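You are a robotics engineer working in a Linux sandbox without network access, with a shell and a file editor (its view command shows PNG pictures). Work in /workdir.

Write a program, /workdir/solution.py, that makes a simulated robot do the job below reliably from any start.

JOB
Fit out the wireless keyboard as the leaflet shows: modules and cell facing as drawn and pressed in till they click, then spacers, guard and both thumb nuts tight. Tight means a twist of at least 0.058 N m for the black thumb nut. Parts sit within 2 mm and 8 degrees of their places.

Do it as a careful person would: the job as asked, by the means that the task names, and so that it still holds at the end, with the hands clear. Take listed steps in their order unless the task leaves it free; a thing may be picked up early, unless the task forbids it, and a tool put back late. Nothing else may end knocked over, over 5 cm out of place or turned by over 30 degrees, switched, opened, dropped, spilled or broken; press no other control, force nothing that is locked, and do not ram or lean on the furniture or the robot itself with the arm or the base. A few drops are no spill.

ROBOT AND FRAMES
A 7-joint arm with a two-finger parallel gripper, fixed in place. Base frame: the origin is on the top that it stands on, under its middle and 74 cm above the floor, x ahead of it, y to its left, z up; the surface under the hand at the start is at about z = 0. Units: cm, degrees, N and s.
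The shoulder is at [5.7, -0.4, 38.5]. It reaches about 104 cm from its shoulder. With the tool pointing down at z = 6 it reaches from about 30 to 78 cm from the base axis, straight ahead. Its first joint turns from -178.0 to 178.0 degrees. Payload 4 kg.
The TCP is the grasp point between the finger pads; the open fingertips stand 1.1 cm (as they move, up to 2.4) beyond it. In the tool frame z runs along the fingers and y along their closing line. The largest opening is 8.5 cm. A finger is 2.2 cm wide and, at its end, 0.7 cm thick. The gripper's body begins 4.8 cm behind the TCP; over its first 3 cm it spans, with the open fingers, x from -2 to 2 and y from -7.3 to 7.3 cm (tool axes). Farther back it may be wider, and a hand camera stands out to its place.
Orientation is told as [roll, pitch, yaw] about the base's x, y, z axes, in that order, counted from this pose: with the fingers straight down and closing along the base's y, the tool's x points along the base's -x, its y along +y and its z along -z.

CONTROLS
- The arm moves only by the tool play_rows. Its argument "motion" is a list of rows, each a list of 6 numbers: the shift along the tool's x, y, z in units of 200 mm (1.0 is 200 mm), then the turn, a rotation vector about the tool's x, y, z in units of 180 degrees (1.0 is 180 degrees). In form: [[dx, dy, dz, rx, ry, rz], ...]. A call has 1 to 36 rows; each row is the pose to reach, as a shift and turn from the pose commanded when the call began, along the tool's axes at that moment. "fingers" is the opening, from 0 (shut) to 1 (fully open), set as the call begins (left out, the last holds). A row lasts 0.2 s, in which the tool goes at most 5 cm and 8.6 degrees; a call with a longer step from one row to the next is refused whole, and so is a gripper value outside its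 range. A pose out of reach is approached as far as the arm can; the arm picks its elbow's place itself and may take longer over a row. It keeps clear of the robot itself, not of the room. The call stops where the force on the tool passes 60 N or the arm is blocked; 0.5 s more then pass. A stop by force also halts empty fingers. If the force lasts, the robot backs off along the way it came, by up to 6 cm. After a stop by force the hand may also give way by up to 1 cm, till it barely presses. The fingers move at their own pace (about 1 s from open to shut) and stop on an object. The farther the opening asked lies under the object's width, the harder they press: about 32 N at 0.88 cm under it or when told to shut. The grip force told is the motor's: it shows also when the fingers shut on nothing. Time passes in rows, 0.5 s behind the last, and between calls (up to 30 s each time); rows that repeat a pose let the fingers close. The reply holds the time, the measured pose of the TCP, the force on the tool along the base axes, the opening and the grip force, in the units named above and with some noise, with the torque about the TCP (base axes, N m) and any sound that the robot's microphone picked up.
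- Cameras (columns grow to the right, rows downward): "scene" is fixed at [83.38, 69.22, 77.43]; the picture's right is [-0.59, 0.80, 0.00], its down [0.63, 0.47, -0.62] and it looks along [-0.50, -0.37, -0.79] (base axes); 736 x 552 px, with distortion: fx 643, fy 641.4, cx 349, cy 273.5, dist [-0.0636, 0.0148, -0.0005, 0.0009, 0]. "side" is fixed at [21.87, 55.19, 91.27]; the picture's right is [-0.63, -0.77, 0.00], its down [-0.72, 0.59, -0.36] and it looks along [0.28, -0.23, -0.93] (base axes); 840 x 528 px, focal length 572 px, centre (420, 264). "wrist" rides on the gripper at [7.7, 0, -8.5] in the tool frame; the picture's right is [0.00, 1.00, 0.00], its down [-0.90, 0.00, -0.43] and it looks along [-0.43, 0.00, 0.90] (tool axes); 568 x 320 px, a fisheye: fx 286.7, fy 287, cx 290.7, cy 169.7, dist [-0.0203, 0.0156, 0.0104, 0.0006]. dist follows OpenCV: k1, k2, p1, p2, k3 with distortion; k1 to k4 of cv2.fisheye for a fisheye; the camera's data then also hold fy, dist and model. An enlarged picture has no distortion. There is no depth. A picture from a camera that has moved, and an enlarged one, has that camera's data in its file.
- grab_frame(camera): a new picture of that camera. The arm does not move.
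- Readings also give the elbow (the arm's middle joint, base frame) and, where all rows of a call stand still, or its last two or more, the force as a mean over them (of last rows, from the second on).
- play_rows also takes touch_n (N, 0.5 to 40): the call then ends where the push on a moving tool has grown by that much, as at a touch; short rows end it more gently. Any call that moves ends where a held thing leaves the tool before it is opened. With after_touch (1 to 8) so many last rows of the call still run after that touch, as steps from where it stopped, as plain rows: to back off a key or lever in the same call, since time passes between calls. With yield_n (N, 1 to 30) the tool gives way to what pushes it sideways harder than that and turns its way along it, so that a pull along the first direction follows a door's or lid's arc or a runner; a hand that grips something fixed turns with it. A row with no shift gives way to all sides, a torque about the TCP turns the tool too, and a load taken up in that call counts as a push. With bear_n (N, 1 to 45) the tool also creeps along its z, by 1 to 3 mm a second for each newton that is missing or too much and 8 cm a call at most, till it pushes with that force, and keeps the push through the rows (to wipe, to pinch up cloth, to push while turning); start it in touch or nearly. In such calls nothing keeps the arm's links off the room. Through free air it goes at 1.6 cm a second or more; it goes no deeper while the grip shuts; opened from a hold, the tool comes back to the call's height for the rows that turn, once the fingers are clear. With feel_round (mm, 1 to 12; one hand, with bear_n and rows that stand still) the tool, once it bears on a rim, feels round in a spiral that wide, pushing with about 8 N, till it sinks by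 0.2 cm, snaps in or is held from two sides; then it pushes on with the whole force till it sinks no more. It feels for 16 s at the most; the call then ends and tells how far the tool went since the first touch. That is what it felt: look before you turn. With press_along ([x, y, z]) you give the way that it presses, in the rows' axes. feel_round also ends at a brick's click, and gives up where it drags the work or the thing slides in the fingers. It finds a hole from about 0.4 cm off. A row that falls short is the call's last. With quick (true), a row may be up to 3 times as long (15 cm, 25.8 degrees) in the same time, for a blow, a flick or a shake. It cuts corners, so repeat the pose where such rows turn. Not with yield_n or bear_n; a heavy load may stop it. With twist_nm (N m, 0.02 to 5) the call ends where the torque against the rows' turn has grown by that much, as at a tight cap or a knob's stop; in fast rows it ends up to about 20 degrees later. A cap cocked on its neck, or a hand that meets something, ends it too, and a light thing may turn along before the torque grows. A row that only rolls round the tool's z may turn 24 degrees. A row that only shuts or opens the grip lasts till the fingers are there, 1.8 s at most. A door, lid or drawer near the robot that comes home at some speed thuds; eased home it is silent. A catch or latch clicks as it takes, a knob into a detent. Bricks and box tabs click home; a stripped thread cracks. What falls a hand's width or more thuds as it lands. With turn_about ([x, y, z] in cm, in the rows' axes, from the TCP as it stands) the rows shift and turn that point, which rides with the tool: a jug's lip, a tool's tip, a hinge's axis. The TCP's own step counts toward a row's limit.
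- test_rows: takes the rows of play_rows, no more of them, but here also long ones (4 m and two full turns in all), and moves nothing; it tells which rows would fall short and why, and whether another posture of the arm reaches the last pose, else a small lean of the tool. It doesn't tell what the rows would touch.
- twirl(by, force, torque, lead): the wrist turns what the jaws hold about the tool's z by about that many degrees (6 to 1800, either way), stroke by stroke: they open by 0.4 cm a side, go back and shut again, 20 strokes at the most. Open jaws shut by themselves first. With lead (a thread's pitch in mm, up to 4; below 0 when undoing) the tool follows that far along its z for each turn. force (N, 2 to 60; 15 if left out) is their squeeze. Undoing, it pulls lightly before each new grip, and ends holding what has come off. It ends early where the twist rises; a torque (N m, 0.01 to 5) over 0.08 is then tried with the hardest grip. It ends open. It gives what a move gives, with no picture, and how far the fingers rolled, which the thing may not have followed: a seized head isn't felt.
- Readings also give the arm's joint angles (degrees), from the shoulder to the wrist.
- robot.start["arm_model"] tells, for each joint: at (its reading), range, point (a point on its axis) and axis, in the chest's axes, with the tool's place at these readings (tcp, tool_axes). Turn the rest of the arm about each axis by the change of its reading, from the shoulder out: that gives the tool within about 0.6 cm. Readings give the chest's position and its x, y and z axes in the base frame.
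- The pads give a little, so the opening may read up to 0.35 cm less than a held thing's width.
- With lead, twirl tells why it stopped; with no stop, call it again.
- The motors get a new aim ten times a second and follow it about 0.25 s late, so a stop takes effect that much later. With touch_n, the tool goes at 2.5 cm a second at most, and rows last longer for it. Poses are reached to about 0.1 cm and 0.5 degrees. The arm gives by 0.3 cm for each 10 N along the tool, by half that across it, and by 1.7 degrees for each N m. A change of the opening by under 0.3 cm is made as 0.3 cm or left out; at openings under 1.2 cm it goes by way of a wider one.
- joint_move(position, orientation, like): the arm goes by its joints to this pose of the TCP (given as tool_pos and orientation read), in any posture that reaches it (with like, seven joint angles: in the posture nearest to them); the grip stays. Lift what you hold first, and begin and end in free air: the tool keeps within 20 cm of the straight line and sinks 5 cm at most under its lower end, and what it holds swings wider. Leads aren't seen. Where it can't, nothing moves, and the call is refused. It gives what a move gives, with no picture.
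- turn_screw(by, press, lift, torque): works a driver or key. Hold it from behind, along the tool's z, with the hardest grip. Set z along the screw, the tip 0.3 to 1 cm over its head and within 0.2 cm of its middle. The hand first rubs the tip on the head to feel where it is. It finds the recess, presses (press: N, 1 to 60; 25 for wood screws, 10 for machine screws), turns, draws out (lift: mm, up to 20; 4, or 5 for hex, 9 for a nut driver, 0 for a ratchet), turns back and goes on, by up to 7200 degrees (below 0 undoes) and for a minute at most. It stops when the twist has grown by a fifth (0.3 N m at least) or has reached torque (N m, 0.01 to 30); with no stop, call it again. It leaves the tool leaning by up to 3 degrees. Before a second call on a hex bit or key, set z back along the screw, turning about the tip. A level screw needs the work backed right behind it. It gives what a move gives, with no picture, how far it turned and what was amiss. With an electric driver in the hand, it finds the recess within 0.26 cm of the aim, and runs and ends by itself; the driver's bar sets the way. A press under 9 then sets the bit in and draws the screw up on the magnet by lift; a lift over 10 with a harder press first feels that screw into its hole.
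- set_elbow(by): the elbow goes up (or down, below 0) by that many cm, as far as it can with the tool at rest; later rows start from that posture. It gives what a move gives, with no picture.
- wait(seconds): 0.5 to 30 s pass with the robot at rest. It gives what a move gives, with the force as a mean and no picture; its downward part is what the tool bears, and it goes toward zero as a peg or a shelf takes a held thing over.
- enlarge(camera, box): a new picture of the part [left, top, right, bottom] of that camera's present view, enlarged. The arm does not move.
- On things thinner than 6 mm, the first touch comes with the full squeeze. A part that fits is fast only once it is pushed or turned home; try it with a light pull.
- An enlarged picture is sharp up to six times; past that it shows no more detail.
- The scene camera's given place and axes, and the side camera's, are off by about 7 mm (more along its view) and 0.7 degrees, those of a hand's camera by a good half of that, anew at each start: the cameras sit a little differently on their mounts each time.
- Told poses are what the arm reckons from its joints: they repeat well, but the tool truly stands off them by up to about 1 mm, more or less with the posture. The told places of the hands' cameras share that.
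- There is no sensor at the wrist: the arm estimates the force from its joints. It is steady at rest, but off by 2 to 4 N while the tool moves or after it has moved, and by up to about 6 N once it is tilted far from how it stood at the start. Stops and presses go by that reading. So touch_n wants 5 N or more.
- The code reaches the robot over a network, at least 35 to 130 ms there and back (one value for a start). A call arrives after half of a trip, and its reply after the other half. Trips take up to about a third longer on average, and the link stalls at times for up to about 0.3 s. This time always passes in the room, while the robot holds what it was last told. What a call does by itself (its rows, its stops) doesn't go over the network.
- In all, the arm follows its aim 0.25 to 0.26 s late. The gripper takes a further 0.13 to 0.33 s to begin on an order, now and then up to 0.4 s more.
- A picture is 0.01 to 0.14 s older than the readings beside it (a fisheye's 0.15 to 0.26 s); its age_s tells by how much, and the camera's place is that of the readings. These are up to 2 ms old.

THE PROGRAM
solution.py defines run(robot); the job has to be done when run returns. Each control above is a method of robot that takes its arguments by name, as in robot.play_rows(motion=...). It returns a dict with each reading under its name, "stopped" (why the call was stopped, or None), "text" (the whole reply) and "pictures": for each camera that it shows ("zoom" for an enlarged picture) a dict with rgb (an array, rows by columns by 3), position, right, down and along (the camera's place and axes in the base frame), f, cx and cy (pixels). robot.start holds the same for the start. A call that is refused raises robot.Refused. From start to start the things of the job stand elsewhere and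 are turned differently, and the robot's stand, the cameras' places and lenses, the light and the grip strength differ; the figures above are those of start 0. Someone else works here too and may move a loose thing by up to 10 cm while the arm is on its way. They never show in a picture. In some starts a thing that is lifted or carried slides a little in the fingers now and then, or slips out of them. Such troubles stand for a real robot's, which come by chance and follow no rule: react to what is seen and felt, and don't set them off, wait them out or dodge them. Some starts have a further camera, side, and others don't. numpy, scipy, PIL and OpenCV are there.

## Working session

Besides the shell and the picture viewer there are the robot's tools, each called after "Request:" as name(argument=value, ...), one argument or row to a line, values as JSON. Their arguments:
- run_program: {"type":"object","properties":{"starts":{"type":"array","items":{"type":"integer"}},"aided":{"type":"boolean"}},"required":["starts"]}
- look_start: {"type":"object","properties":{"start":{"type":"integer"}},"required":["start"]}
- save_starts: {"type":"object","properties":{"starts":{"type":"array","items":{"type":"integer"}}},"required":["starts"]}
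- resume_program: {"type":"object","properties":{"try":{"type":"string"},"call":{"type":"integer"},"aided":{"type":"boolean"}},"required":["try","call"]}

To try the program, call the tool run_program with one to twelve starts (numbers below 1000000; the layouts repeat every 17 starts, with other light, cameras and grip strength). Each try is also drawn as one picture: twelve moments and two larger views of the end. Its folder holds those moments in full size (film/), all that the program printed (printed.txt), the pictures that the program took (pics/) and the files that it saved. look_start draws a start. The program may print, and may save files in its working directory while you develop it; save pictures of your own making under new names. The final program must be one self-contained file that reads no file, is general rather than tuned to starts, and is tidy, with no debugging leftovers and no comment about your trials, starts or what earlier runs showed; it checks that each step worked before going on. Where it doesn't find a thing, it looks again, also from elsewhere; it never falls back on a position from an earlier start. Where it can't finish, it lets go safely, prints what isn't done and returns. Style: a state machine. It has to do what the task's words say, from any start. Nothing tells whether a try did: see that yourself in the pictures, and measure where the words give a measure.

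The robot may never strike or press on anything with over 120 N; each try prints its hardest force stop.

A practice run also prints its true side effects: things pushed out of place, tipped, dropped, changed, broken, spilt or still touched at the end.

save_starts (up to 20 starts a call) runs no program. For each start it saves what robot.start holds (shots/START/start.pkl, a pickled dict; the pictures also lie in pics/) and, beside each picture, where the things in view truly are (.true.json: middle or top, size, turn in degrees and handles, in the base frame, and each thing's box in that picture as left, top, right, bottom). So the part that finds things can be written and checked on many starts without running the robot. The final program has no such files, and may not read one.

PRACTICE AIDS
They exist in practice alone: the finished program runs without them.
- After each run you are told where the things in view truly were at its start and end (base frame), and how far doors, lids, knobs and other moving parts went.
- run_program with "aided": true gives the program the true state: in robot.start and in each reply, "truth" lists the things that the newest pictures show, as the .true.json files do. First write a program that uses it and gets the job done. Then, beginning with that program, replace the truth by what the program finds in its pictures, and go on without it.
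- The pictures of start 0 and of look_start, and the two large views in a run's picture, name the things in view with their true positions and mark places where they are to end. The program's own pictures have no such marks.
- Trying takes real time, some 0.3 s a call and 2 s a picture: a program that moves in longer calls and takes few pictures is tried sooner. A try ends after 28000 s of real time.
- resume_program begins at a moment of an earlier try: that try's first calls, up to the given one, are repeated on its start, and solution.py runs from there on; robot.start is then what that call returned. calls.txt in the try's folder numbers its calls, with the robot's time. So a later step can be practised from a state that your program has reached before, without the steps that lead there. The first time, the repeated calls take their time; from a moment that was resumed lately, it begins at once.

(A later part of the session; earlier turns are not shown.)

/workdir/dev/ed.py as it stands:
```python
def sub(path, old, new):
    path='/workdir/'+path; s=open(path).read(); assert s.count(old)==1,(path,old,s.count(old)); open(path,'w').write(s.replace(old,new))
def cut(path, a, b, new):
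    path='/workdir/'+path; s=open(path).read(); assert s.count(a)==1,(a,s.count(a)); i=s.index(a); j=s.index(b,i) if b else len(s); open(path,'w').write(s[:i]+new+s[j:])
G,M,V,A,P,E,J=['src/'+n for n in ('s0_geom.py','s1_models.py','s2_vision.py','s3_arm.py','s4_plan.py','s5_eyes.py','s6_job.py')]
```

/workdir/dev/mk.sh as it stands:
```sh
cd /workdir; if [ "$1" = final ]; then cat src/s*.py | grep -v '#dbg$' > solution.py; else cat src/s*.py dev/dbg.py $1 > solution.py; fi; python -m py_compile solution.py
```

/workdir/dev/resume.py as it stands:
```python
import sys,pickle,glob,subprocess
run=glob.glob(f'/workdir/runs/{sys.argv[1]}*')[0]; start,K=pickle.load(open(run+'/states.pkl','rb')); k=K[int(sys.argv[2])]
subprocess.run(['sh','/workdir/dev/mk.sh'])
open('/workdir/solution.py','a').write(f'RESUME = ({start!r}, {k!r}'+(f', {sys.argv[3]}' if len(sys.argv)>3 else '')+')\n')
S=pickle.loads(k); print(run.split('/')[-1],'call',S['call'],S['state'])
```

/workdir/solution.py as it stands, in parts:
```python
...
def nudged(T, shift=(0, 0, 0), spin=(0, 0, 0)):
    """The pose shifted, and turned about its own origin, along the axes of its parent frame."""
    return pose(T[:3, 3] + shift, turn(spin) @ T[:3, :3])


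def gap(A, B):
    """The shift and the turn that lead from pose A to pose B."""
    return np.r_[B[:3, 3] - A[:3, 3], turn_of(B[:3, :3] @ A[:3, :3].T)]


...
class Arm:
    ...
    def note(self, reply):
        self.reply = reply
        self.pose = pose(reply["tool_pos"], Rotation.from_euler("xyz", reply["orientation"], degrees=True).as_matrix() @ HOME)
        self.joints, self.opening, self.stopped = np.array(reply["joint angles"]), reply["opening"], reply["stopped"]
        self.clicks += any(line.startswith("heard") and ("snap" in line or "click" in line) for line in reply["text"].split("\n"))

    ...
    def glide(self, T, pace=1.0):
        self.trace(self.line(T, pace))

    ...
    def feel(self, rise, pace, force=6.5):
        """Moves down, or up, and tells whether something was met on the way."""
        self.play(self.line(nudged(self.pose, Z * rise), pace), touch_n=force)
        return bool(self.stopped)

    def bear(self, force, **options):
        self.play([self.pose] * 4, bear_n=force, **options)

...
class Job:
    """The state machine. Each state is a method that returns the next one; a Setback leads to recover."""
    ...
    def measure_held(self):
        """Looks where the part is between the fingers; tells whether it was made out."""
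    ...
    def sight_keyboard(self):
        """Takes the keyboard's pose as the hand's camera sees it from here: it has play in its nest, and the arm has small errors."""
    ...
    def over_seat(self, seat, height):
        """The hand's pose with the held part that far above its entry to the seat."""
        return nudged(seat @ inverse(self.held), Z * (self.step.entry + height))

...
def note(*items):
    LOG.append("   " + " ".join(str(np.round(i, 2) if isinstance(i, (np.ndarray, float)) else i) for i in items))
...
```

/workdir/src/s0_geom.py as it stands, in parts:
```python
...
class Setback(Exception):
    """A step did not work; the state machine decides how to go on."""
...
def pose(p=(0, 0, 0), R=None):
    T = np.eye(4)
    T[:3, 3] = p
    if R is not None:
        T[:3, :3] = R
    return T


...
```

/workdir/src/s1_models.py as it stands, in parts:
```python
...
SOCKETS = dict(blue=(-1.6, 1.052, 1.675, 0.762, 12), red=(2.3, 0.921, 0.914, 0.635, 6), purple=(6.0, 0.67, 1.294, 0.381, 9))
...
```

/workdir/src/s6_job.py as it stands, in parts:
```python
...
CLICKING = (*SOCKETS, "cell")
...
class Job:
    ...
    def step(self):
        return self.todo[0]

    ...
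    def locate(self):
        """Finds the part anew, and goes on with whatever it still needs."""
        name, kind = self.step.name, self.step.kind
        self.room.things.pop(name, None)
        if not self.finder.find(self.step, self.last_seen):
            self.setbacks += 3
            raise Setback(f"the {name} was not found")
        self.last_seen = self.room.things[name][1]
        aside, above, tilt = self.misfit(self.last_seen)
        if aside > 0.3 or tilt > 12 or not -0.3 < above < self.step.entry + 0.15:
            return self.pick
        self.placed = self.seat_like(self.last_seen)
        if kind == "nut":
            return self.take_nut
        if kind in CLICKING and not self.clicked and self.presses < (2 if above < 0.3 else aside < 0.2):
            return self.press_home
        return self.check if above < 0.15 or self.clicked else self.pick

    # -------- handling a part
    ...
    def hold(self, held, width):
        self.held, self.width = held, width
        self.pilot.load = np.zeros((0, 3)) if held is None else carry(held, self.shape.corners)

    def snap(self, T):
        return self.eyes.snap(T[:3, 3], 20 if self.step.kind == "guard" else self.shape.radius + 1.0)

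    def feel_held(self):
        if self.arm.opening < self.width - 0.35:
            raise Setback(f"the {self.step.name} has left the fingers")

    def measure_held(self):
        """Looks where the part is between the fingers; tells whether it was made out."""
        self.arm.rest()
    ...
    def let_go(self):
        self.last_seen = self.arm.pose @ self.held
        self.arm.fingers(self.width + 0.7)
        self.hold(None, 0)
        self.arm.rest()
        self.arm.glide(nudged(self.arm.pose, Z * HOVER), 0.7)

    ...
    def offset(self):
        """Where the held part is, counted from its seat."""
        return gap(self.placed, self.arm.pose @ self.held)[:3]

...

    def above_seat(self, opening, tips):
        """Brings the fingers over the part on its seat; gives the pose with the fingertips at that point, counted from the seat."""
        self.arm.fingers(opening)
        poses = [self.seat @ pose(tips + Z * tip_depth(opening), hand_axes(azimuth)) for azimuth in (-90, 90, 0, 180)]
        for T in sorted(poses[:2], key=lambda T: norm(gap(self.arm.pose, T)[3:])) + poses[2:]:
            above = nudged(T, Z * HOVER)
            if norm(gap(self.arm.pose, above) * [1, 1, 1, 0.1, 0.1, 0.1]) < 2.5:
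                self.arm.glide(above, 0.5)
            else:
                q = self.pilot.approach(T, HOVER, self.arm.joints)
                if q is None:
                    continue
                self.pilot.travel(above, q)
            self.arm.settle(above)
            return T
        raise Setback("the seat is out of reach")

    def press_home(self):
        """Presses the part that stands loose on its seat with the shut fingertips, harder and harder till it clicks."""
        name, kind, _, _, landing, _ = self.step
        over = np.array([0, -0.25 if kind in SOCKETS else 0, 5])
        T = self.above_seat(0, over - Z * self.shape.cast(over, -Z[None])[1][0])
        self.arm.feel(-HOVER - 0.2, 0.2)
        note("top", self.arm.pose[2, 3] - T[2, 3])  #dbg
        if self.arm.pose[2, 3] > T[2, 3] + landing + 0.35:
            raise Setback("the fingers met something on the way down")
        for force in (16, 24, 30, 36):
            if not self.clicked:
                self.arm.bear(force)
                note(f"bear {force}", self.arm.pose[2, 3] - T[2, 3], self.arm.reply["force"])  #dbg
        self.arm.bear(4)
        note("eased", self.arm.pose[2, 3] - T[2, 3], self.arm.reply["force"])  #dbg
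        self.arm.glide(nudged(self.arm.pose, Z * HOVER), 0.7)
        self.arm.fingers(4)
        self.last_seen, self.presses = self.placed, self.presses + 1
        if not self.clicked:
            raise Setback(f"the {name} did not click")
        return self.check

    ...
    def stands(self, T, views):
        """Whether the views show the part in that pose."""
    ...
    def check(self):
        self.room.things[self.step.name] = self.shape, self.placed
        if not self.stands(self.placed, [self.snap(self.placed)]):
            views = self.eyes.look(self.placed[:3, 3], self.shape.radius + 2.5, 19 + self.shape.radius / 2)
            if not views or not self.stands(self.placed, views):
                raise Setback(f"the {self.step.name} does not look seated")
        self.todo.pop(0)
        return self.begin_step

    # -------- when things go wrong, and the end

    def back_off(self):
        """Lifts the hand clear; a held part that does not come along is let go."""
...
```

```bash
cd /workdir; cat src/s2_vision.py
```

```text
# ---------------------------------------------------------------- pictures

class View:
    """An enlarged picture and the pose of the camera that took it."""

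    def __init__(self, picture, correction, white=(1, 1, 1)):
        axes = np.array([picture["right"], picture["down"], picture["along"]]).T
        self.told = pose(picture["position"], Rotation.from_matrix(axes).as_matrix())
        self.pose = self.told @ correction
        self.f, self.centre = picture["f"], np.array([picture["cx"], picture["cy"]])
        self.image = cv2.GaussianBlur(np.float32(picture["rgb"] / white), (0, 0), 0.8)
        self.size = np.array(self.image.shape[1::-1])
        self.masks = []

    @property
    def eye(self):
        return self.pose[:3, 3]

    def project(self, points):
        q = (points - self.eye) @ self.pose[:3, :3]
        return q[..., :2] / np.maximum(q[..., 2:], 1e-3) * self.f + self.centre

    def rays(self, pixels):
        flat = (pixels - self.centre) / self.f
        return unit(np.concatenate([flat, np.ones_like(flat[..., :1])], -1) @ self.pose[:3, :3].T)

    def holds(self, pixels, border=3):
        return ((pixels >= border) & (pixels < self.size - border)).all(-1)

    def scale(self, point):
        """Pixels for each cm at that point."""
        return self.f / ((point - self.eye) @ self.pose[:3, 2])

    def sample(self, pixels, blur=0.0):
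        image = cv2.GaussianBlur(self.image, (0, 0), blur) if blur > 0.5 else self.image
        pixels = pixels.astype(np.float32)
        return cv2.remap(image, pixels[..., 0], pixels[..., 1], cv2.INTER_LINEAR, borderMode=cv2.BORDER_REPLICATE)

    def edge_map(self, faint):
        """At each pixel a vector at twice the angle of the edge there, of length 1 for a clear one."""
        smooth = cv2.GaussianBlur(self.image, (0, 0), 1.1)
        dx, dy = (cv2.Sobel(smooth, -1, *order) / (smooth.mean(2, keepdims=True) + 40) for order in ((1, 0), (0, 1)))
        twofold = np.dstack([(dx * dx - dy * dy).sum(2), 2 * (dx * dy).sum(2)])
        return twofold / (norm(twofold)[..., None] + faint)

    def cast(self, shape, T, rays):
        return shape.cast(carry(inverse(T), self.eye), rays @ T[:3, :3])

    def hidden(self, rays, depth):
        """Which rays meet one of the things in front (masks) short of the given depth."""
        covered = np.zeros(len(rays), bool)
        for shape, T in self.masks:
            covered |= self.cast(shape, T, rays)[1] < depth
        return covered


def outline(shape, T, view, fine=True):
    """The edge points that the view shows, with their pixels and their normals in the picture."""
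    index = shape.edges_seen(carry(inverse(T), view.eye), fine)
    points = carry(T, shape.dots[index])
    pixels = view.project(points)
    normals = unit(view.project(points + 0.01 * shape.tangents[index] @ T[:3, :3].T) - pixels)[:, ::-1] * [-1, 1]
    keep = view.holds(pixels, 5)
    for side in (-4, 4):
        keep &= ~view.hidden(view.rays(pixels + side * normals), norm(points - view.eye))
    return points[keep], pixels[keep], normals[keep]


def edge_offsets(view, pixels, normals, reach):
    """Along each normal, the offset of the nearest clear edge and its contrast."""
    steps = np.arange(-np.ceil(reach) - 2, np.ceil(reach) + 3)
    line = pixels[:, None] + normals[:, None] * steps[:, None]
    across = (normals[:, ::-1] * [1, -1])[:, None]
    colour = sum(view.sample(line + w * across) for w in (-2, 0, 2)) / 3
    slope = norm(colour[:, 2:] - colour[:, :-2]) / ((colour[:, 2:] + colour[:, :-2]).mean(2) / 2 + 40)
    before, here, after = slope[:, :-2], slope[:, 1:-1], slope[:, 2:]
    steps = steps[2:-2]
    merit = np.minimum(here, 0.4) * ((here >= before) & (here > after)) * np.exp(-0.5 * (steps / (0.6 * reach)) ** 2)
    pick = np.arange(len(pixels)), merit.argmax(1)
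    fine = 0.5 * (before - after)[pick] / ((before + after - 2 * here)[pick] - 1e-9)
    return steps[pick[1]] + np.clip(fine, -0.5, 0.5), here[pick] * (merit[pick] > 0)


class Fit:
    """A pose laid on the edges in pictures. support is the share of the outline that the pictures bear out.

    doubt tells how far the pose may be from T: three shifts along the axes given, and three turns about them.
    """

    def __init__(self, shape, T, views, reaches, doubt=(1, 1, 1, 20, 20, 20), axes=np.eye(3)):
        play = [0.03 * view.scale(T[:3, 3]) if len(views) > 1 else 1e-3 for view in views for _ in "uv"]
        frame = block_diag(axes, axes, np.eye(len(play)))
        prior = frame / np.square(np.r_[doubt, play]) @ frame.T
        self.pose, self.support, self.certainty = T, 0.0, prior[:6, :6]
        self.slips = np.zeros((len(views), 2))
        for reach in reaches:
            J, offsets, contrast = (np.concatenate(column) for column in zip(*(
                self.equations(shape, view, k, reach) for k, view in enumerate(views))))
            if len(J) < 10:
                return
            clear = np.clip((contrast - 0.02) / 0.08, 0, 1)
            step, pull = np.zeros(len(prior)), prior @ np.r_[gap(self.pose, T), -self.slips.ravel()]
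            for width in np.maximum(0.7, 0.6 * reach * 0.75 ** np.arange(6)):
                weights = clear / (1 + ((offsets - J @ step) / width) ** 2) ** 2 / 4
                normal = J.T @ (J * weights[:, None]) + prior
                step = np.linalg.solve(normal, J.T @ (weights * offsets) + pull)
            self.pose, self.certainty = nudged(self.pose, step[:3], step[3:6]), normal[:6, :6]
            self.slips += step[6:].reshape(-1, 2)
            self.support = np.mean(clear * (np.abs(offsets - J @ step) < 1.2))

    def equations(self, shape, view, k, reach):
        points, pixels, normals = outline(shape, self.pose, view, reach < 6)
        if not len(points):
            return np.zeros((0, 6 + self.slips.size)), [], []
        shift = np.stack([((view.project(points + 1e-4 * e) - pixels) * normals).sum(1) for e in (X, Y, Z)], 1) / 1e-4
        spin = np.radians(np.cross(points - self.pose[:3, 3], shift))
        slip = np.kron(np.eye(len(self.slips))[k], normals)
        return (np.hstack([shift, spin, slip]), *edge_offsets(view, pixels + self.slips[k], normals, reach))


def pixel_grid(low, high, step):
    return np.dstack(np.meshgrid(np.arange(low[0], high[0], step), np.arange(low[1], high[1], step)))


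def slide_onto(shape, T, view, reach, grain=0.15):
    """Slides a drawing of the shape over the picture by up to reach; gives the pose and how alike they are there."""
    middle = carry(T, shape.corners.mean(0))
    step = max(2.0, grain * view.scale(middle))
    corners = view.project(carry(T, shape.corners))
    low, high = np.maximum(corners.min(0), 0), np.minimum(corners.max(0), view.size)
    if (high - low).min() < 8 * step:
        return T, 0.0
    grid = pixel_grid(low, high, step)
    rays = view.rays(grid.reshape(-1, 2))
    solid, depth = view.cast(shape, T, rays)
    drawing = np.float32([np.mean(COLOURS[paint]) for paint in shape.paints])[solid].reshape(grid.shape[:2])
    known = (np.isfinite(depth) & ~view.hidden(rays, depth)).reshape(grid.shape[:2]).astype(np.float32)
    margin = int(reach * view.scale(middle) / step) + 1
    seen = view.sample(pixel_grid(low - margin * step, high + margin * step, step), step / 2).mean(2)
    alike = np.nan_to_num(cv2.matchTemplate(seen, drawing, cv2.TM_CCOEFF_NORMED, mask=known), posinf=0, neginf=0)
    _, best, _, at = cv2.minMaxLoc(alike)
    ray = view.rays(view.project(middle) + (np.array(at) - margin) * step)
    return nudged(T, view.eye + ray * (middle - view.eye)[2] / ray[2] - middle), best


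def sweep(shape, T, views, shifts, spins, step):
    """Of the poses shifted and turned from T, those in which the shape's outline best meets the edges."""
    maps = [cv2.GaussianBlur(view.edge_map(0.1), (0, 0), 0.5 * step * view.scale(T[:3, 3])) for view in views]
    seen, found = [], []
    for view in views:
        index = shape.edges_seen(carry(inverse(T), view.eye), False)
        toward = carry(T, shape.dots[index]) - view.eye
        index = index[~view.hidden(unit(toward), norm(toward) - 0.05)]
        seen.append(index[np.linspace(0, len(index) - 1, min(len(index), 150)).astype(int)])
    for spin in spins if all(map(len, seen)) else ():
        turned, merit = nudged(T, spin=spin), 0
        for view, edges, index in zip(views, maps, seen):
            points = carry(turned, shape.dots[index])
            a, b = unit(view.project(points + 0.01 * shape.tangents[index] @ turned[:3, :3].T) - view.project(points)).T
            q = np.float32((points - view.eye) @ view.pose[:3, :3]) + np.float32(shifts @ view.pose[:3, :3])[:, None]
            met = cv2.remap(edges, q[..., :2] / q[..., 2:] * np.float32(view.f) + np.float32(view.centre), None, cv2.INTER_NEAREST)
            merit = merit + met.reshape(len(q), -1) @ np.float32(np.c_[b * b - a * a, -2 * a * b].ravel())
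        found.append((merit.max(), nudged(turned, shifts[merit.argmax()])))
    return [T for _, T in sorted(found, key=lambda entry: -entry[0])[:3]] or [T]


def sweep_level(shape, T, views, reach, turns, step=0.3):
    """A sweep over shifts on the level and turns about the vertical."""
    shifts = box(ladder(reach[0], step), ladder(reach[1], step), [0]) @ T[:3, :3].T
    return sweep(shape, T, views, shifts, np.outer(turns, Z), step)


def tint(colours):
    """Colours in terms that shade changes little: two ratios and a muted brightness."""
    logs = np.log(np.asarray(colours, np.float32) + 10)
    return np.stack([logs[..., 0] - logs[..., 1], logs[..., 2] - logs[..., 1], 0.15 * logs.mean(-1)], -1)


def likeness(tints, paint):
    """From 0 to 1, how well each tint goes with the range of the paint's shades."""
    least = np.full(tints.shape[:-1], np.inf, np.float32)
    shades = tint(SHADES[paint])
    for a, b in zip(shades, shades[1:]):
        share = np.clip((tints - a) @ (b - a) / ((b - a) @ (b - a)), 0, 1)
        least = np.minimum(least, norm(tints - a - share[..., None] * (b - a)))
    return 1 / (1 + (least / 0.1) ** 4)


def commonness(tints, examples):
    """From 0 to 1, how usual each tint is among the examples, or among their shadows."""
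    def cells(values):
        return tuple(np.clip((values - [-1, -1, 0.3]) / 0.025, 0, [79, 79, 23]).astype(int).reshape(-1, 3).T)

    counts = np.zeros((80, 80, 24))
    for darker, weight in enumerate((1, 0.6, 0.4, 0.2, 0.1, 0.04)):
        np.add.at(counts, cells(examples - [0, 0, 0.03 * darker]), weight / len(examples))
    return np.tanh(gaussian_filter(counts, (1.2, 1.2, 0.8))[cells(tints)] / 0.001).reshape(tints.shape[:-1])


class Pattern:
    """Spots on a shape's faces and dots on its long edges, with the directions from which each one shows."""

    def __init__(self, shape, marks):
        self.marks = np.array(marks)
        dice = np.random.default_rng(0)
        hulls = [ConvexHull(points) for points in shape.solids]
        triangles = np.vstack([hull.points[hull.simplices] for hull in hulls])
        areas = norm(np.cross(triangles[:, 1] - triangles[:, 0], triangles[:, 2] - triangles[:, 0])) / 2
        pick = np.searchsorted(np.cumsum(areas), (np.arange(500) + 0.5) / 500 * areas.sum())
        spots = (triangles[pick] * dice.dirichlet((1, 1, 1), 500)[..., None]).sum(1)
        normals = np.vstack([hull.equations[:, :3] for hull in hulls])[pick] * areas.sum() / 500
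        paints = np.repeat(shape.paints, [len(hull.simplices) for hull in hulls])[pick]
        self.directions = unit(dice.normal(size=(400, 3)))
        exposed = np.array([shape.cast(eye, unit(spots - eye))[1] > norm(spots - eye) - 0.001 for eye in 19 * self.directions])
        keep = exposed.any(0)
        self.spots, self.normals, self.exposed = np.float32(spots[keep]), np.float32(normals[keep]), exposed[:, keep]
        self.paints, self.layers = np.unique(paints[keep], return_inverse=True)
        seen = [shape.edges_seen(eye, False) for eye in 19 * self.directions]
        picks = np.array([index[np.linspace(0, len(index) - 1, 100).astype(int)] for index in seen])
        self.dots, self.tangents = np.float32(shape.dots[picks]), np.float32(shape.tangents[picks])
        self.length = np.array([len(index) for index in seen]) * 0.1


class Match:
    """Rates many poses of a pattern at once by the colours and the edges in one view."""
    STEP = 4

    def __init__(self, pattern, view, centre, radius):
        self.pattern, self.view, self.scale = pattern, view, view.scale(centre) / self.STEP
        grid = pixel_grid((0, 0), view.size, self.STEP)
        tints = tint(view.sample(grid, 1.5))
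        shown = ~view.hidden(view.rays(grid.reshape(-1, 2)), norm(centre - view.eye) + 0.5).reshape(grid.shape[:2])
        around = shown & (norm(grid - view.project(centre)) > radius * view.scale(centre))
        usual = commonness(tints, tints[around if around.sum() > 500 else shown])
        maps = [np.clip(np.log((likeness(tints, paint) + 0.02) / (usual + 0.02)) / 3, -1, 1) for paint in pattern.paints]
        maps += list(cv2.resize(view.edge_map(0.3), grid.shape[1::-1], interpolation=cv2.INTER_AREA).transpose(2, 0, 1))
        self.sharp = np.float32(maps) * shown

    def blur(self, width):
        self.maps = gaussian_filter(self.sharp, (0, width * self.scale, width * self.scale))
        self.maps[-2:] *= np.hypot(1, 1.6 * width * self.scale)
        self.maps[:, [0, -1]] = self.maps[:, :, [0, -1]] = 0

    def rate(self, R, t, slip=(0, 0)):
        pattern, view = self.pattern, self.view
        toward = np.float32((unit(view.eye - t)[:, None] @ R)[:, 0])
        side = (toward @ pattern.directions.T).argmax(1)
        axes, origin = np.float32(R.transpose(0, 2, 1) @ view.pose[:3, :3]), np.float32((t - view.eye) @ view.pose[:3, :3])[:, None]

        def cells(q):
            return [np.clip((q[..., k] / q[..., 2] * view.f + view.centre[k] + slip[k]) / self.STEP + 0.5, 0, size - 1).astype(np.int32)
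                    for k, size in zip((1, 0), self.maps.shape[1:])]

        rows, columns = cells(pattern.spots @ axes + origin)
        colour = (np.maximum(toward @ pattern.normals.T, 0) * pattern.exposed[side] * self.maps[pattern.layers, rows, columns]).sum(1)
        rows, columns = cells(pattern.dots[side] @ axes + origin)
        a, b = np.moveaxis((pattern.tangents[side] @ axes)[..., :2], 2, 0)
        edge = (b * b - a * a) * self.maps[-2, rows, columns] - 2 * a * b * self.maps[-1, rows, columns]
        return colour + 0.25 * pattern.length[side] * (edge - 0.3 * (a * a + b * b)).mean(1)


def breed(matches, R, t, freedom, count):
    """Breeds the best from many guesses at a pose; gives the leading ones that differ from each other."""
    dice, marks = np.random.default_rng(0), matches[0].pattern.marks
    for width, kept, rounds in ((0.2, 200, 4), (0.1, 80, 5), (0.05, 30, 6), (0.025, 12, 6)):
        for match in matches:
            match.blur(width)
        merit = sum(match.rate(R, t) for match in matches)
        leaders = distinct(marks @ R.transpose(0, 2, 1) + t[:, None], merit, kept)
        R, t, merit = R[leaders], t[leaders], merit[leaders]
        for _ in range(rounds):
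            steps = width * dice.uniform(0.2, 1, (12 * len(R), 1)) * dice.normal(size=(12 * len(R), 6)) @ freedom
            young_R, young_t = Rotation.from_rotvec(steps[:, 3:]).as_matrix() @ np.tile(R, (12, 1, 1)), np.tile(t, (12, 1)) + steps[:, :3]
            young = sum(match.rate(young_R, young_t) for match in matches)
            best = young.reshape(12, -1).argmax(0) * len(R) + np.arange(len(R))
            better = young[best] > merit
            R[better], t[better], merit[better] = young_R[best[better]], young_t[best[better]], young[best[better]]
    return [pose(t[k], R[k]) for k in distinct(marks @ R.transpose(0, 2, 1) + t[:, None], merit, count)]


def distinct(marks, merit, count):
    order, leaders = np.argsort(-merit), []
    while len(order) and len(leaders) < count:
        leaders.append(order[0])
        order = order[norm(marks[order] - marks[order[0]]).max(1) > 0.3]
    return leaders


@functools.lru_cache(None)
def pattern_of(kind):
    return Pattern(SHAPES[kind], MARKS[kind])


def best_fit(fits, matches):
    """Of (odds, fit) pairs the likeliest fit; its credit is how well both edges and colours bear it out."""
    for odds, fit in fits:
        merit = np.mean([match.rate(fit.pose[None, :3, :3], fit.pose[None, :3, 3], slip) for match, slip in zip(matches, fit.slips)])
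        fit.credit = odds * fit.support * merit
    return max((fit for _, fit in fits), key=lambda fit: fit.credit)


def recognise(kind, views, spot, ground):
    """The fit of a part that lies about there: at rest on the ground or, less likely, leaning on something."""
    shape, dice, count = SHAPES[kind], np.random.default_rng(0), 10000
    matches = [Match(pattern_of(kind), view, spot, shape.radius + 1) for view in views]
    R, t = Rotation.random(count, random_state=0).as_matrix(), spot + dice.normal(size=(count, 3)) * [0.55, 0.55, 0.35]
    fits = [(0.88, Fit(shape, T, views, (12, 8, 6, 4, 3, 2))) for T in breed(matches, R, t, np.eye(6), 3)]
    rest = (R[:, 2] @ shape.ups.T).argmax(1)
    R = Rotation.from_rotvec(dice.uniform(0, 2 * np.pi, (count, 1)) * Z).as_matrix() @ np.array([righting(up) for up in shape.ups])[rest]
    t[:, 2] = ground + shape.heights[rest]
    fits += [(1.0, Fit(shape, T, views, (10, 8, 6, 4, 3, 2), (1, 1, 0.03, 0.3, 0.3, 20)))
             for T in breed(matches, R, t, np.diag([1, 1, 0, 0, 0, 1]), 4)]
    return best_fit(fits, matches)


def follow(kind, view, T, hand):
    """The fit of a held part that should be at T, but may have slid or swung between the pads."""
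    shape, axes, step = SHAPES[kind], hand[:3, :3], 2.5 / view.scale(T[:3, 3])
    sight, closing, swing = unit(T[:3, 3] - view.eye), axes[:, 1], np.clip(115 * step / shape.radius, 1.5, 3.5)
    doubt = (0.3, 0.03, 0.03, 0.1, 1.5, 0.2) if kind == "guard" else (0.15, 0.1, 0.06, 1, 2, 2)

    def best(starts, shifts, swings):
        guesses = [guess for start in starts for guess in sweep(shape, start, [view], shifts, np.outer(swings, closing), step)]
        return max((Fit(shape, guess, [view], (5, 4, 3, 2), doubt, axes) for guess in guesses), key=lambda fit: fit.support)

    spun = [T @ pose(R=turn(Z * spin)) for spin in (range(0, 60, 10) if kind == "spacer" else (0,))]
    stayed = best(spun, box(ladder(0.14, step), ladder(0.1, step), [0]) @ axes.T, ladder(swing, swing))
    slides = box(ladder(0.8, step), ladder(0.1, step), ladder(0.6, 0.15)) @ np.array([np.cross(closing, sight), closing, sight])
    slid = best([stayed.pose if stayed.support > 0.5 else T], slides, ladder(12 * swing, swing))
    return slid if slid.support > 1.15 * stayed.support + 0.02 else stayed


def blobs(kind, views, room, middle, radius):
    """Spots that stand out in the part's colours where no known thing has them, the strongest first."""
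    grid = pixel_grid(middle[:2] - radius, middle[:2] + radius, 0.25)
    points = np.dstack([grid, room.floor(grid.reshape(-1, 2), ("board", "keyboard")).reshape(grid.shape[:2]) + 0.7])
    strength, shown = 0, 0
    for view in views:
        pixels = view.project(points)
        rays, tints = view.rays(pixels.reshape(-1, 2)), tint(view.sample(pixels, 0.08 * view.scale(middle)))
        known = room.paints_met(view.eye, rays).reshape(grid.shape[:2])
        clear = view.holds(pixels) & ~view.hidden(rays, np.inf).reshape(known.shape) & (known != "paper")
        marks = 0
        for paint, weight in TELLTALES[kind].items():
            like = likeness(tints, paint)
            like -= cv2.morphologyEx(cv2.GaussianBlur(like, (0, 0), 1), cv2.MORPH_OPEN, np.ones((13, 13)))
            marks += weight * np.maximum(like, 0) * cv2.erode(np.uint8(clear & (known != paint)), np.ones((4, 4)))
        marks *= np.where(np.isin(known, ("", "mat")), 1, 0.4)
        strength, shown = strength + np.sqrt(gaussian_filter(marks, 1.6 * SHAPES[kind].radius + 0.5)), shown + clear
    strength = (strength / np.maximum(shown, 1.5)) ** 2
    peaks = (strength == cv2.dilate(strength, np.ones((9, 9)))) & (strength > 0.012)
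    return sorted(zip(strength[peaks], points[peaks]), key=lambda peak: -peak[0])
```

```bash
cd /workdir; cat src/s5_eyes.py; cat runs/033*/log.txt | tail -50; ls runs
```

```text
# ---------------------------------------------------------------- looking

class Eyes:
    """Aims the cameras, and learns how they truly sit on their mounts."""

    def __init__(self, arm, pilot, room):
        self.arm, self.pilot, self.room = arm, pilot, room
        self.lenses = arm.robot.start["pictures"]
        self.corrections = {camera: np.eye(4) for camera in self.lenses}
        self.white = np.ones(3)
        self.mount = inverse(arm.pose) @ View(self.lenses["wrist"], np.eye(4)).told

    def enlarge(self, camera, corners):
        try:
            picture = self.arm.robot.enlarge(camera=camera, box=[int(round(c)) for c in corners])["pictures"]["zoom"]
        except self.arm.robot.Refused as refusal:
            raise Setback(f"no picture: {refusal}")
        return View(picture, self.corrections[camera], self.white)

    def overview(self, camera="scene"):
        return self.enlarge(camera, (0, 0, *self.lenses[camera]["rgb"].shape[1::-1]))

    def snap(self, point, radius):
        """A picture from the hand of what lies within radius of the point."""
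        self.arm.rest()
        lens = self.lenses["wrist"]
        size = np.array(lens["rgb"].shape[1::-1])
        local = carry(inverse(self.arm.pose @ self.mount @ self.corrections["wrist"]), point)
        middle = unit(local[:2]) * np.radians(angle(local, Z)) * lens["f"] + [lens["cx"], lens["cy"]]
        half = np.clip(lens["f"] * np.arctan(radius / norm(local)), 47, size.min() / 2)
        middle = np.clip(middle, half, size - half)
        view = self.enlarge("wrist", np.r_[middle - half, middle + half])
        view.told = self.arm.pose @ self.mount
        view.pose = view.told @ self.corrections["wrist"]
        fingers = Shape([("black", box(*spans)) for spans in finger_boxes(self.arm.opening)], 10)
        view.masks = [(fingers, self.arm.pose)]
        return view

    def stance(self, point, R, distance, up=0.0, aside=0.0):
        """The hand's pose from which the point appears that many degrees off the picture's middle."""
        sight = self.mount[:3, :3] @ turn([up, aside, 0]) @ Z
        return pose(point - R @ (self.mount[:3, 3] + sight * distance), R)

    def vantage(self, point, radius, distance, slope, unlike, apart):
        """The handiest pose, with its posture, that shows the point from a side unlike that of the views given."""
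        hand, options, best = self.pilot.hand(), [], []
        offsets = list(itertools.product((4, 15), (0, -18, 18))) if radius < 0.3 * distance else [(4, 0)]
        for azimuth, pitch, (up, aside) in itertools.product(range(0, 360, 20), (-15, 0, 15, 30, 50), offsets):
            T = self.stance(point, hand_axes(azimuth, pitch), distance, up, aside)
            back = carry(T, self.mount[:3, 3]) - point
            if slope[0] <= angle(back, Z) <= slope[1] and 0.38 < self.pilot.kinematics.stretch(T) < 0.98 \
                    and all(abs(wrap(heading(back) - heading(view.eye - point))) >= apart for view in unlike):
                step = gap(self.arm.pose, T)
                options.append((norm(step[3:]) + 2 * norm(step[:3]) + abs(pitch), T, point + back))
        for _, T, eye in sorted(options, key=lambda option: option[0]):
            if len(best) < 6 and self.room.in_sight(eye, point[None]) and self.room.clearance(carry(T, hand)) > 2:
                q = self.pilot.posture(T, self.arm.joints)
                if q is not None:
                    best.append((np.abs(q - self.arm.joints).max() + abs(q[2]), T, q))
        return min(best, key=lambda option: option[0])[1:] if best else None

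    def look(self, point, radius, distance=19.0):
        """Pictures of what lies round the point from two sides, as far as the arm can get there."""
        views = []
        for slope, apart, farther in [((26, 46), 65, 1), ((26, 46), 65, 1), ((15, 55), 35, 1), ((10, 60), 25, 1.4)]:
            place = len(views) < 2 and self.vantage(point, radius, distance * farther, slope, views, apart)
            if place:
                self.pilot.travel(*place)
                views.append(self.snap(point, radius))
        return views

    def find_board(self, camera):
        """The kit's rough pose, from the green of the board round the keyboard."""
        view, step = self.overview(camera), 0.5
        ground = pixel_grid((-30, -100), (125, 125), step)
        red, green, blue = np.moveaxis(view.image + 8, 2, 0)
        pixels = view.project(np.dstack([ground, np.full(ground.shape[:2], BOARD_TOP)])).astype(np.float32)
        greenness = np.where((green > 1.2 * red) & (green > 1.02 * blue), 1, -1).astype(np.float32)
        seen = cv2.remap(greenness, pixels[..., 0], pixels[..., 1], cv2.INTER_LINEAR)
        patch, best = pixel_grid((-36, -36), (36.1, 36.1), step), (-np.inf, None)
        for yaw in range(0, 360, 2):
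            x, y = np.moveaxis(patch @ turn(Z * yaw)[:2, :2], 2, 0)
            x = np.abs(x)
            expected = 2.0 * ((x < 29) & (np.abs(y) < 11.5)) - ((x < 32) & (np.abs(y) < 14.5))
            expected[(x < 11) & (y > -11.5) & (y < 2.8)] = -1
            expected[(x < 11) & (y > 5) & (y < 12)] = 0
            _, score, _, at = cv2.minMaxLoc(cv2.matchTemplate(seen, np.float32(expected / np.abs(expected).sum()), cv2.TM_CCORR))
            if score > best[0]:
                best = score, pose([*(ground[at[1], at[0]] + 36), 0], turn(Z * yaw))
        if best[0] < 0.45:
            raise Setback(f"the {camera} camera does not show the kit board")
        return best[1]

    def find_leaflet(self, kit):
        T = self.stance(carry(kit, [0, 19, 5]), hand_axes(heading(kit[:3, 0]) - 90, -22), 45)
        self.pilot.travel(T)
        views = [self.snap(carry(kit, [0, 19, 5]), 40)]
        fit = max((Fit(LEAFLET, guess, views, (6, 4, 3, 2), (1, 1, 0.02, 0.02, 0.02, 2))
                   for guess in sweep_level(LEAFLET, kit @ pose([0, 17, 0]), views, (15, 6), range(-15, 16))), key=lambda fit: fit.support)
        if fit.support < 0.5:
            raise Setback("the leaflet was not made out")
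        return fit.pose

    def calibrate(self, kit):
        """Views the keyboard from several sides; that gives both its pose and the hand camera's true mount."""
        yaw, sightings = heading(kit[:3, 0]), []
        stances = [(-90, 0, 30)] + [(azimuth, pitch, 21) for azimuth, pitch in
                                    ((-90, -22), (-30, 0), (30, 0), (90, 0), (150, 0), (180, -20), (-150, 0), (-90, 45))]
        while stances:
            middle = carry(kit, [0, ROW, DECK])
            poses = [self.stance(middle, hand_axes(yaw + azimuth, pitch), distance, 6) for azimuth, pitch, distance in stances]
            postures = [self.pilot.posture(T, self.arm.joints) for T in poses]
            k = int(np.argmin([np.inf if q is None else abs(q - self.arm.joints).max() for q in postures])) if sightings else 0
            stances.pop(k)
            if postures[k] is None or self.room.clearance(carry(poses[k], self.pilot.hand())) < 2:
                continue
            self.pilot.travel(poses[k], postures[k])
            view = self.snap(middle, 8.5 if sightings else 15)
            rough, alike = slide_onto(KEYBOARD, kit, view, 2 if sightings else 7)
            fit = Fit(KEYBOARD, rough, [view], (10, 8, 6, 4, 3, 2), (1, 1, 1, 2, 2, 4))
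            if alike > 0.4 and fit.support > 0.4:
                kit = kit if sightings else level(fit.pose, 0)
                sightings.append((view, fit))
        if len(sightings) < 5:
            raise Setback("the keyboard was not made out from enough sides")
        kit, views = self.solve_mount(sightings, kit), [view for view, _ in sightings]
        for reaches in ((10, 8, 6, 4, 3, 2), (5, 3, 2)):
            for view in views:
                view.pose = view.told @ self.corrections["wrist"]
            fits = [Fit(KEYBOARD, kit, [view], reaches, (0.3, 0.3, 0.3, 1, 1, 1)) for view in views]
            best = max(fit.support for fit in fits)
            kit = self.solve_mount([(view, fit) for view, fit in zip(views, fits) if fit.support > 0.85 * best], kit)
        deck = carry(kit, box(np.linspace(-8, 8, 33), (-3.9, -3.6, 1.6), [DECK]))
        colours = np.vstack([view.sample(view.project(deck)[None])[0] for view in views])
        self.white = self.white * np.median(colours / colours[:, 1:2], axis=0)
        return kit

    def solve_mount(self, sightings, kit):
        play = np.diag(np.square([0.03, 0.03, 0.03, 0.06, 0.06, 0.06]))
        weights = [np.linalg.cholesky(np.linalg.inv(np.linalg.inv(fit.certainty) + play)).T for _, fit in sightings]

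        def unpack(x):
            return pose(x[:3], turn(x[3:6])), nudged(kit, x[6:9], Z * x[9])

        def errors(x):
            correction, true_kit = unpack(x)
            return np.concatenate([W @ gap(view.told @ correction @ inverse(view.pose) @ fit.pose, true_kit)
                                   for W, (view, fit) in zip(weights, sightings)] + [x[:6] / 0.5, [unpack(x)[1][2, 3] / 0.1]])

        solved = least_squares(errors, np.zeros(10), loss="soft_l1")
        self.corrections["wrist"], kit = unpack(solved.x)
        return kit

   == [0] call 502 set_down purple module t=840
   land [0.1, 0, 0] [-0.    0.09  0.54] [0.6, -1.0, 3.0]
      bear 8 [0.01 0.09 0.55] [1.1, -2.2, 8.0]
      bear 13 [0.01 0.1  0.43] [-0.2, -3.6, 12.8]
      up [-0.13  0.06  0.85] [1.4, -1.6, 1.4]
   land [-0.1, 0, 0] [-0.08 -0.02  0.61] [-1.0, -1.4, 1.9]
      bear 8 [-0.08 -0.01  0.59] [-1.7, -1.8, 8.7]
      bear 13 [-0.08  0.06  0.51] [-2.5, -1.7, 11.8]
      up [-0.12 -0.09  0.96] [-2.2, -0.1, 0.0]
   land [0, 0.1, 0] [-0.05  0.15  0.56] [0.5, -1.0, 2.5]
      bear 8 [-0.04  0.16  0.55] [-1.7, -1.8, 8.7]
      bear 13 [-0.02  0.16  0.5 ] [-2.5, -2.4, 12.0]
      up [-0.01  0.04  0.95] [0.1, -1.0, 0.5]
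   land [0, -0.1, 0] [ 0.01 -0.08  0.62] [-0.2, -0.7, 2.2]
      bear 8 [ 0.03 -0.07  0.61] [-1.1, -2.2, 8.7]
      bear 13 [ 0.03 -0.07  0.61] [-1.9, -3.1, 12.9]
      up [ 0.02 -0.04  1.1 ] [-0.7, -1.7, 1.3]
   land [0.17, 0, 0] [ 0.14 -0.05  0.64] [-0.5, -2.4, 2.6]
      bear 8 [ 0.15 -0.03  0.64] [-1.8, -4.0, 8.6]
      bear 13 [ 0.15 -0.03  0.63] [-2.8, -5.0, 12.9]
      up [ 0.12 -0.07  1.09] [0.5, -2.1, 1.3]
   land [-0.17, 0, 0] [-0.23 -0.07  0.67] [0.2, -1.4, 3.4]
      bear 8 [-0.22 -0.06  0.66] [-1.0, -2.8, 9.6]
      bear 13 [-0.22 -0.05  0.66] [-1.5, -3.3, 11.6]
      up [-0.25 -0.1   1.22] [0.2, -0.7, 2.0]
   land [0, 0.17, 0] [-0.01  0.15  0.58] [-3.3, -1.0, 2.6]
      bear 8 [-0.01  0.16  0.55] [-6.1, -2.1, 7.8]
      bear 13 [-0.01  0.15  0.46] [-6.5, -3.3, 12.4]
      up [0.24 0.11 0.94] [-1.3, -0.5, 0.7]
   land [0, -0.17, 0] [-0.02 -0.16  0.62] [-0.3, -2.3, 2.2]
      bear 8 [-0.   -0.15  0.62] [-1.4, -3.5, 8.5]
      bear 13 [-0.   -0.14  0.61] [-2.3, -4.3, 12.9]
      up [-0.04 -0.17  1.16] [-1.2, -1.1, -0.4]
   land [0, 0, 0] [ 0.11 -0.06  0.6 ] [-0.4, -2.2, 2.0]
      bear 8 [ 0.11 -0.06  0.6 ] [-1.6, -3.3, 8.2]
      bear 13 [ 0.11 -0.05  0.59] [-2.8, -4.6, 14.4]
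      up [ 0.09 -0.07  1.12] [-0.9, -2.2, 0.1] (pic 0)
   held support 0.64 [-0.03 -0.03 -0.   -0.41 -0.8  -0.62] (pic 1)
   keyboard support 0.90 [0.01 0.03 0.01] [ 0.04  0.03  0.01  0.    0.01 -0.07]
003_start3
004_start3
005_start3
006_start3
007_start3
008_start10
009_start0
009_start2
009_start3
009_start4
009_start5
009_start7
010_start1
010_start11
010_start12
010_start13
010_start14
010_start15
010_start16
010_start6
010_start8
010_start9
011_start16
012_start16
013_start16
014_start16
015_start16
016_start16
017_start16
018_start16
019_start16
020_start16
021_start0
021_start1
021_start2
021_start3
021_start4
021_start5
022_start5
023_start1
024_start1
025_start1
026_start1
027_start1
028_start3
029_start3
030_start3
031_start3
032_start3
033_start3
```

```bash
cd /workdir; cat > dev/x_press.py <<'EOF'

def set_down(self):
    def where(): return gap(self.placed, self.arm.pose @ self.held)
    for want, wide in (([0, -0.1, 0], 2), ([0.15, -0.05, 0], 3), ([-0.15, -0.05, 0], 3), ([0, 0.25, 0], 3), ([0, 0.05, 0], 2), ([0, -0.1, 0], 3)):
        aim = np.array(want, float)
        self.arm.glide(nudged(self.over_seat(self.placed, 0.25), aim), 0.3)
        self.arm.feel(-0.7, 0.06)
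        t = self.arm.reply["t"]
        note("land", want, where(), self.arm.reply["force"])
        self.arm.bear(12, feel_round=wide)
        note("   felt", wide, where(), self.arm.reply["force"], self.arm.reply["t"] - t, self.arm.stopped, "\n", [l for l in self.arm.reply["text"].split("\n") if not l.startswith(("t:", "tool_pos", "orient", "force", "ft_", "opening", "grasp", "joint", "elbow", "chest"))])
        self.arm.bear(3)
        self.arm.glide(nudged(self.arm.pose, Z * 0.5), 0.2)
        note("   up", where()[:3], self.arm.reply["force"])
        self.measure_held()
        self.sight_keyboard()
    self.todo = []; self.held = None; self.pilot.hub = None
    return None
Job.set_down = set_down
EOF
python dev/resume.py 029_start3 60; cat dev/x_press.py >> solution.py
```

```text
029_start3 call 502 set_down
```

Request:
resume_program(
  try="029_start3",
  call=502,
)

```text
start 3: the program ran to its end; ended at 985 s after 48 calls; force stops 0; side effects: wb display is still touched; picture: runs/034_start3/film.png
truly, at the start (base frame, cm): clear guard plate middle [45.0, 24.7, 1.9], turned 180.0 degrees; brass spacer middle [30.2, 43.6, 2.0], turned -84.0 degrees; brass spacer middle [32.7, 30.2, 2.0], turned 75.0 degrees; blue controller module middle [66.5, 43.7, 1.6], turned 13.0 degrees; red radio module middle [66.5, 26.6, 1.6], turned 127.0 degrees; purple display module middle [67.1, 34.2, 1.6], turned -102.0 degrees; green cell middle [60.1, 42.8, 1.7], turned -130.0 degrees; black thumb nut middle [24.4, 33.9, 1.7], turned -14.0 degrees; black thumb nut middle [20.9, 33.6, 1.7], turned 41.0 degrees; leaflet middle [51.7, 7.6, 13.3], turned -176.0 degrees
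truly, at the end (base frame, cm): clear guard plate middle [45.0, 24.7, 1.9], turned 180.0 degrees; brass spacer middle [30.2, 43.6, 2.0], turned -84.0 degrees; brass spacer middle [25.2, 30.1, 2.0], turned 109.0 degrees; blue controller module middle [46.6, 33.8, 3.0], turned 180.0 degrees; red radio module middle [42.7, 33.8, 2.8], turned -180.0 degrees; purple display module middle [39.0, 33.8, 3.7], turned 180.0 degrees; green cell middle [60.1, 42.8, 1.7], turned -130.0 degrees; black thumb nut middle [24.4, 33.9, 1.7], turned -14.0 degrees; black thumb nut middle [20.9, 33.6, 1.7], turned 41.0 degrees; green kit board middle [45.0, 33.2, 1.0], turned 180.0 degrees; wireless keyboard middle [45.0, 37.4, 3.0], turned -180.0 degrees; leaflet middle [51.7, 7.6, 13.3], turned -176.0 degrees
```

```bash
cd /workdir; cat runs/034*/log.txt
```

```text
   == [0] call 502 set_down purple module t=840
   land [0, -0.1, 0] [ 0.02 -0.01  0.58  0.11  0.08  0.02] [-0.4, -0.8, 2.8]
      felt 2 [ 0.05  0.01  0.45  0.71 -0.02 -0.88] [-2.2, 2.6, 11.2] 17.2 None 
 ['mean force: [-2.54, 1.97, 9.35]', 'the tool went since the first touch: [0.02, 0.0, -0.13]']
      up [-0.02 -0.49  0.86] [-0.6, -0.9, 1.3] (pic 0)
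   held support 0.69 [-0.   -0.02  0.01  0.   -0.07 -0.48] (pic 1)
   keyboard support 0.91 [ 0.02 -0.06  0.  ] [ 0.05 -0.03  0.    0.    0.01  0.23]
   land [0.15, -0.05, 0] [ 0.03 -0.05  0.55  0.13 -0.12  0.2 ] [-2.3, -1.8, 3.3]
      felt 3 [ 0.03  0.03  0.3   0.03 -0.42  0.3 ] [0.7, -2.2, 10.6] 17.2 None 
 ['mean force: [-1.7, -2.03, 10.19]', 'the tool went since the first touch: [-0.02, 0.07, -0.21]']
      up [-0.04  0.    0.71] [5.1, -1.2, 1.1] (pic 2)
   held support 0.69 [-0.01  0.    0.01  0.11 -0.12 -0.07] (pic 3)
   keyboard support 0.91 [-0.08 -0.02  0.01] [-0.03 -0.05  0.01  0.    0.01  0.14]
   land [-0.15, -0.05, 0] [-0.05 -0.03  0.56  0.   -0.4   0.16] [1.6, -1.3, 2.3]
      felt 3 [-0.03  0.04  0.3  -0.3  -0.11  0.57] [-4.4, -4.1, 9.8] 17.3 None 
 ['mean force: [0.37, -2.33, 9.63]', 'the tool went since the first touch: [0.03, 0.08, -0.24]']
      up [0.15 0.18 0.87] [-1.2, -0.6, 0.7] (pic 4)
   held support 0.71 [ 0.04  0.01  0.    0.03 -2.38 -0.45] (pic 5)
   keyboard support 0.91 [ 0.02  0.   -0.  ] [-0.02 -0.06 -0.    0.   -0.    0.05]
   land [0, 0.25, 0] [ 0.03  0.25  0.6  -0.29  0.12 -0.15] [-0.2, -0.2, 1.8]
      felt 3 [ 0.04  0.06  0.43 -0.78  0.32 -0.34] [-0.9, -2.1, 2.4] 11.2 stopped in row 4: it sank and bears again, or is held from two sides; the commanded pose is now the measured one 
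 ['mean force: [-0.66, -1.98, 9.44]', 'the tool went since the first touch: [0.0, -0.18, -0.16]', 'stopped in row 4: it sank and bears again, or is held from two sides; the commanded pose is now the measured one']
      up [0.07 0.07 0.93] [-0.4, -1.3, 1.0] (pic 6)
   held support 0.72 [-0.06 -0.02  0.01  0.15  2.41  0.47] (pic 7)
   keyboard support 0.90 [ 0.07  0.01 -0.  ] [ 0.06 -0.04 -0.   -0.    0.    0.17]
   land [0, 0.05, 0] [ 0.01  0.08  0.55 -0.26 -0.12 -0.15] [-1.2, -2.9, 3.1]
      felt 2 [-0.    0.08  0.46 -0.07 -0.22 -1.25] [-0.7, -7.2, 10.5] 17.4 None 
 ['mean force: [-0.92, -5.22, 9.82]', 'the tool went since the first touch: [-0.01, 0.0, -0.06]']
      up [-0.19  0.35  0.89] [0.5, -1.8, -0.1] (pic 8)
   held support 0.78 [-0.    0.   -0.    0.17  0.06  0.06] (pic 9)
   keyboard support 0.92 [-0.04  0.06  0.01] [0.01 0.01 0.01 0.   0.   0.08]
   land [0, -0.1, 0] [-0.01 -0.04  0.54  0.    0.15 -0.01] [-0.3, 0.1, 1.1]
      felt 3 [ 0.04  0.02  0.36 -0.9   0.55 -0.11] [-0.9, -1.4, 1.8] 9.4 stopped in row 4: it sank and bears again, or is held from two sides; the commanded pose is now the measured one 
 ['mean force: [-1.26, -1.07, 9.1]', 'the tool went since the first touch: [0.05, 0.09, -0.16]', 'stopped in row 4: it sank and bears again, or is held from two sides; the commanded pose is now the measured one']
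      up [0.05 0.03 0.82] [-0.5, -1.7, 0.8] (pic 10)
   held support 0.78 [ 0.   -0.    0.01  0.05  0.01 -0.1 ] (pic 11)
   keyboard support 0.89 [ 0.04 -0.05 -0.01] [ 0.06 -0.04 -0.01  0.    0.    0.15]
```

```bash
cd /workdir; cat > /tmp/e.py <<'EOF'
exec(open('/workdir/dev/ed.py').read())
cut(J, "    def set_down(self):", "    def above_seat(self, opening, tips):", '''    def set_down(self):
        """Lowers the part till it is borne; if it has come down on a rim, it feels round for its hole."""
        name, kind, _, entry, landing, _ = self.step
        self.arm.feel(landing - 0.45 - self.offset()[2], 0.06 if kind in SOCKETS else 0.15)
        note(f"touch {self.arm.stopped is not None} landing {landing}", gap(self.placed, self.arm.pose @ self.held))  #dbg
        if kind not in CLICKING and self.offset()[2] > min(landing + 0.25, entry - 0.07):
            self.arm.bear(8, feel_round=2.5)
            note(f"felt round", self.offset(), self.arm.reply["text"][-200:])  #dbg
        if self.offset()[2] > landing + (0.12 if kind == "nut" else 0.35):
            raise Setback(f"the {name} did not go into its place")
        self.feel_held()
        if kind == "nut":
            return self.tighten
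        if kind in SOCKETS:
            self.plug_in()
        self.let_go()
        if kind not in CLICKING:
            return self.check
        if not self.clicked and not self.stands(nudged(self.placed, Z * landing), [self.snap(self.placed)]):
            raise Setback(f"the {name} does not stand on its seat")
        return self.press_home

    def plug_in(self):
        """Pushes the held module into its socket. If it does not sink under a light push, it feels round for the mouth."""
        top = self.arm.pose[2, 3]
        for search in ({}, dict(feel_round=3), {}, dict(feel_round=4), {}):
            self.arm.bear(16, **search)
            note(f"plug {search}", self.offset(), self.arm.reply["force"], self.arm.stopped)  #dbg
            if self.clicked or self.arm.pose[2, 3] < top - 0.1:
                self.arm.bear(23)
                note("plug 23", self.offset(), self.arm.reply["force"])  #dbg
                self.arm.bear(4)
                return
        raise Setback(f"the {self.step.name} did not find its socket")

''')
sub(J, '''        for force in (16, 24, 30, 36):
            if not self.clicked:
''', '''        for force in (24, 30, 36):
            if force == 24 or not self.clicked:
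''')
sub(J, '''        if kind in CLICKING and not self.clicked and self.presses < (2 if above < 0.3 else aside < 0.2):
            return self.press_home
        return self.check if above < 0.15 or self.clicked else self.pick
''', '''        if kind in CLICKING and self.presses < (2 if above < 0.3 or self.clicked else aside < 0.2):
            return self.press_home
        return self.end_step if above < 0.15 or self.clicked else self.pick
''')
sub(J, '''                raise Setback(f"the {self.step.name} does not look seated")
        self.todo.pop(0)
''', '''                raise Setback(f"the {self.step.name} does not look seated")
        return self.end_step

    def end_step(self):
        self.room.things[self.step.name] = self.shape, self.placed
        self.todo.pop(0)
''')
sub(J, '''            if self.arm.opening < self.width - 0.35:
                self.hold(None, 0)
''', '''            if self.arm.opening < self.width - 0.35:
                self.hold(None, 0)
            elif self.clicked:
                self.let_go()
''')
EOF
python /tmp/e.py; python dev/resume.py 029_start3 60 2
```

```text
029_start3 call 502 set_down
```

Request:
resume_program(
  try="029_start3",
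  call=502,
)

```text
start 3: the program ran to its end; ended at 928 s after 54 calls; force stops 0; side effects: none; picture: runs/035_start3/film.png
truly, at the start (base frame, cm): clear guard plate middle [45.0, 24.7, 1.9], turned 180.0 degrees; brass spacer middle [30.2, 43.6, 2.0], turned -84.0 degrees; brass spacer middle [32.7, 30.2, 2.0], turned 75.0 degrees; blue controller module middle [66.5, 43.7, 1.6], turned 13.0 degrees; red radio module middle [66.5, 26.6, 1.6], turned 127.0 degrees; purple display module middle [67.1, 34.2, 1.6], turned -102.0 degrees; green cell middle [60.1, 42.8, 1.7], turned -130.0 degrees; black thumb nut middle [24.4, 33.9, 1.7], turned -14.0 degrees; black thumb nut middle [20.9, 33.6, 1.7], turned 41.0 degrees; leaflet middle [51.7, 7.6, 13.3], turned -176.0 degrees
truly, at the end (base frame, cm): clear guard plate middle [45.0, 24.7, 1.9], turned 180.0 degrees; brass spacer middle [30.2, 43.6, 2.0], turned -84.0 degrees; brass spacer middle [25.2, 30.1, 2.0], turned 109.0 degrees; blue controller module middle [46.6, 33.8, 3.0], turned 180.0 degrees; red radio module middle [42.7, 33.8, 2.8], turned -180.0 degrees; purple display module middle [39.0, 33.9, 2.9], turned -180.0 degrees; green cell middle [50.8, 33.8, 3.1], turned -180.0 degrees; black thumb nut middle [24.4, 33.9, 1.7], turned -14.0 degrees; black thumb nut middle [20.9, 33.6, 1.7], turned 41.0 degrees; wireless keyboard middle [45.0, 37.4, 3.0], turned -180.0 degrees; green kit board middle [45.0, 33.2, 1.0], turned 180.0 degrees; leaflet middle [51.7, 7.6, 13.3], turned -176.0 degrees
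The keyboard is fitted out.
```

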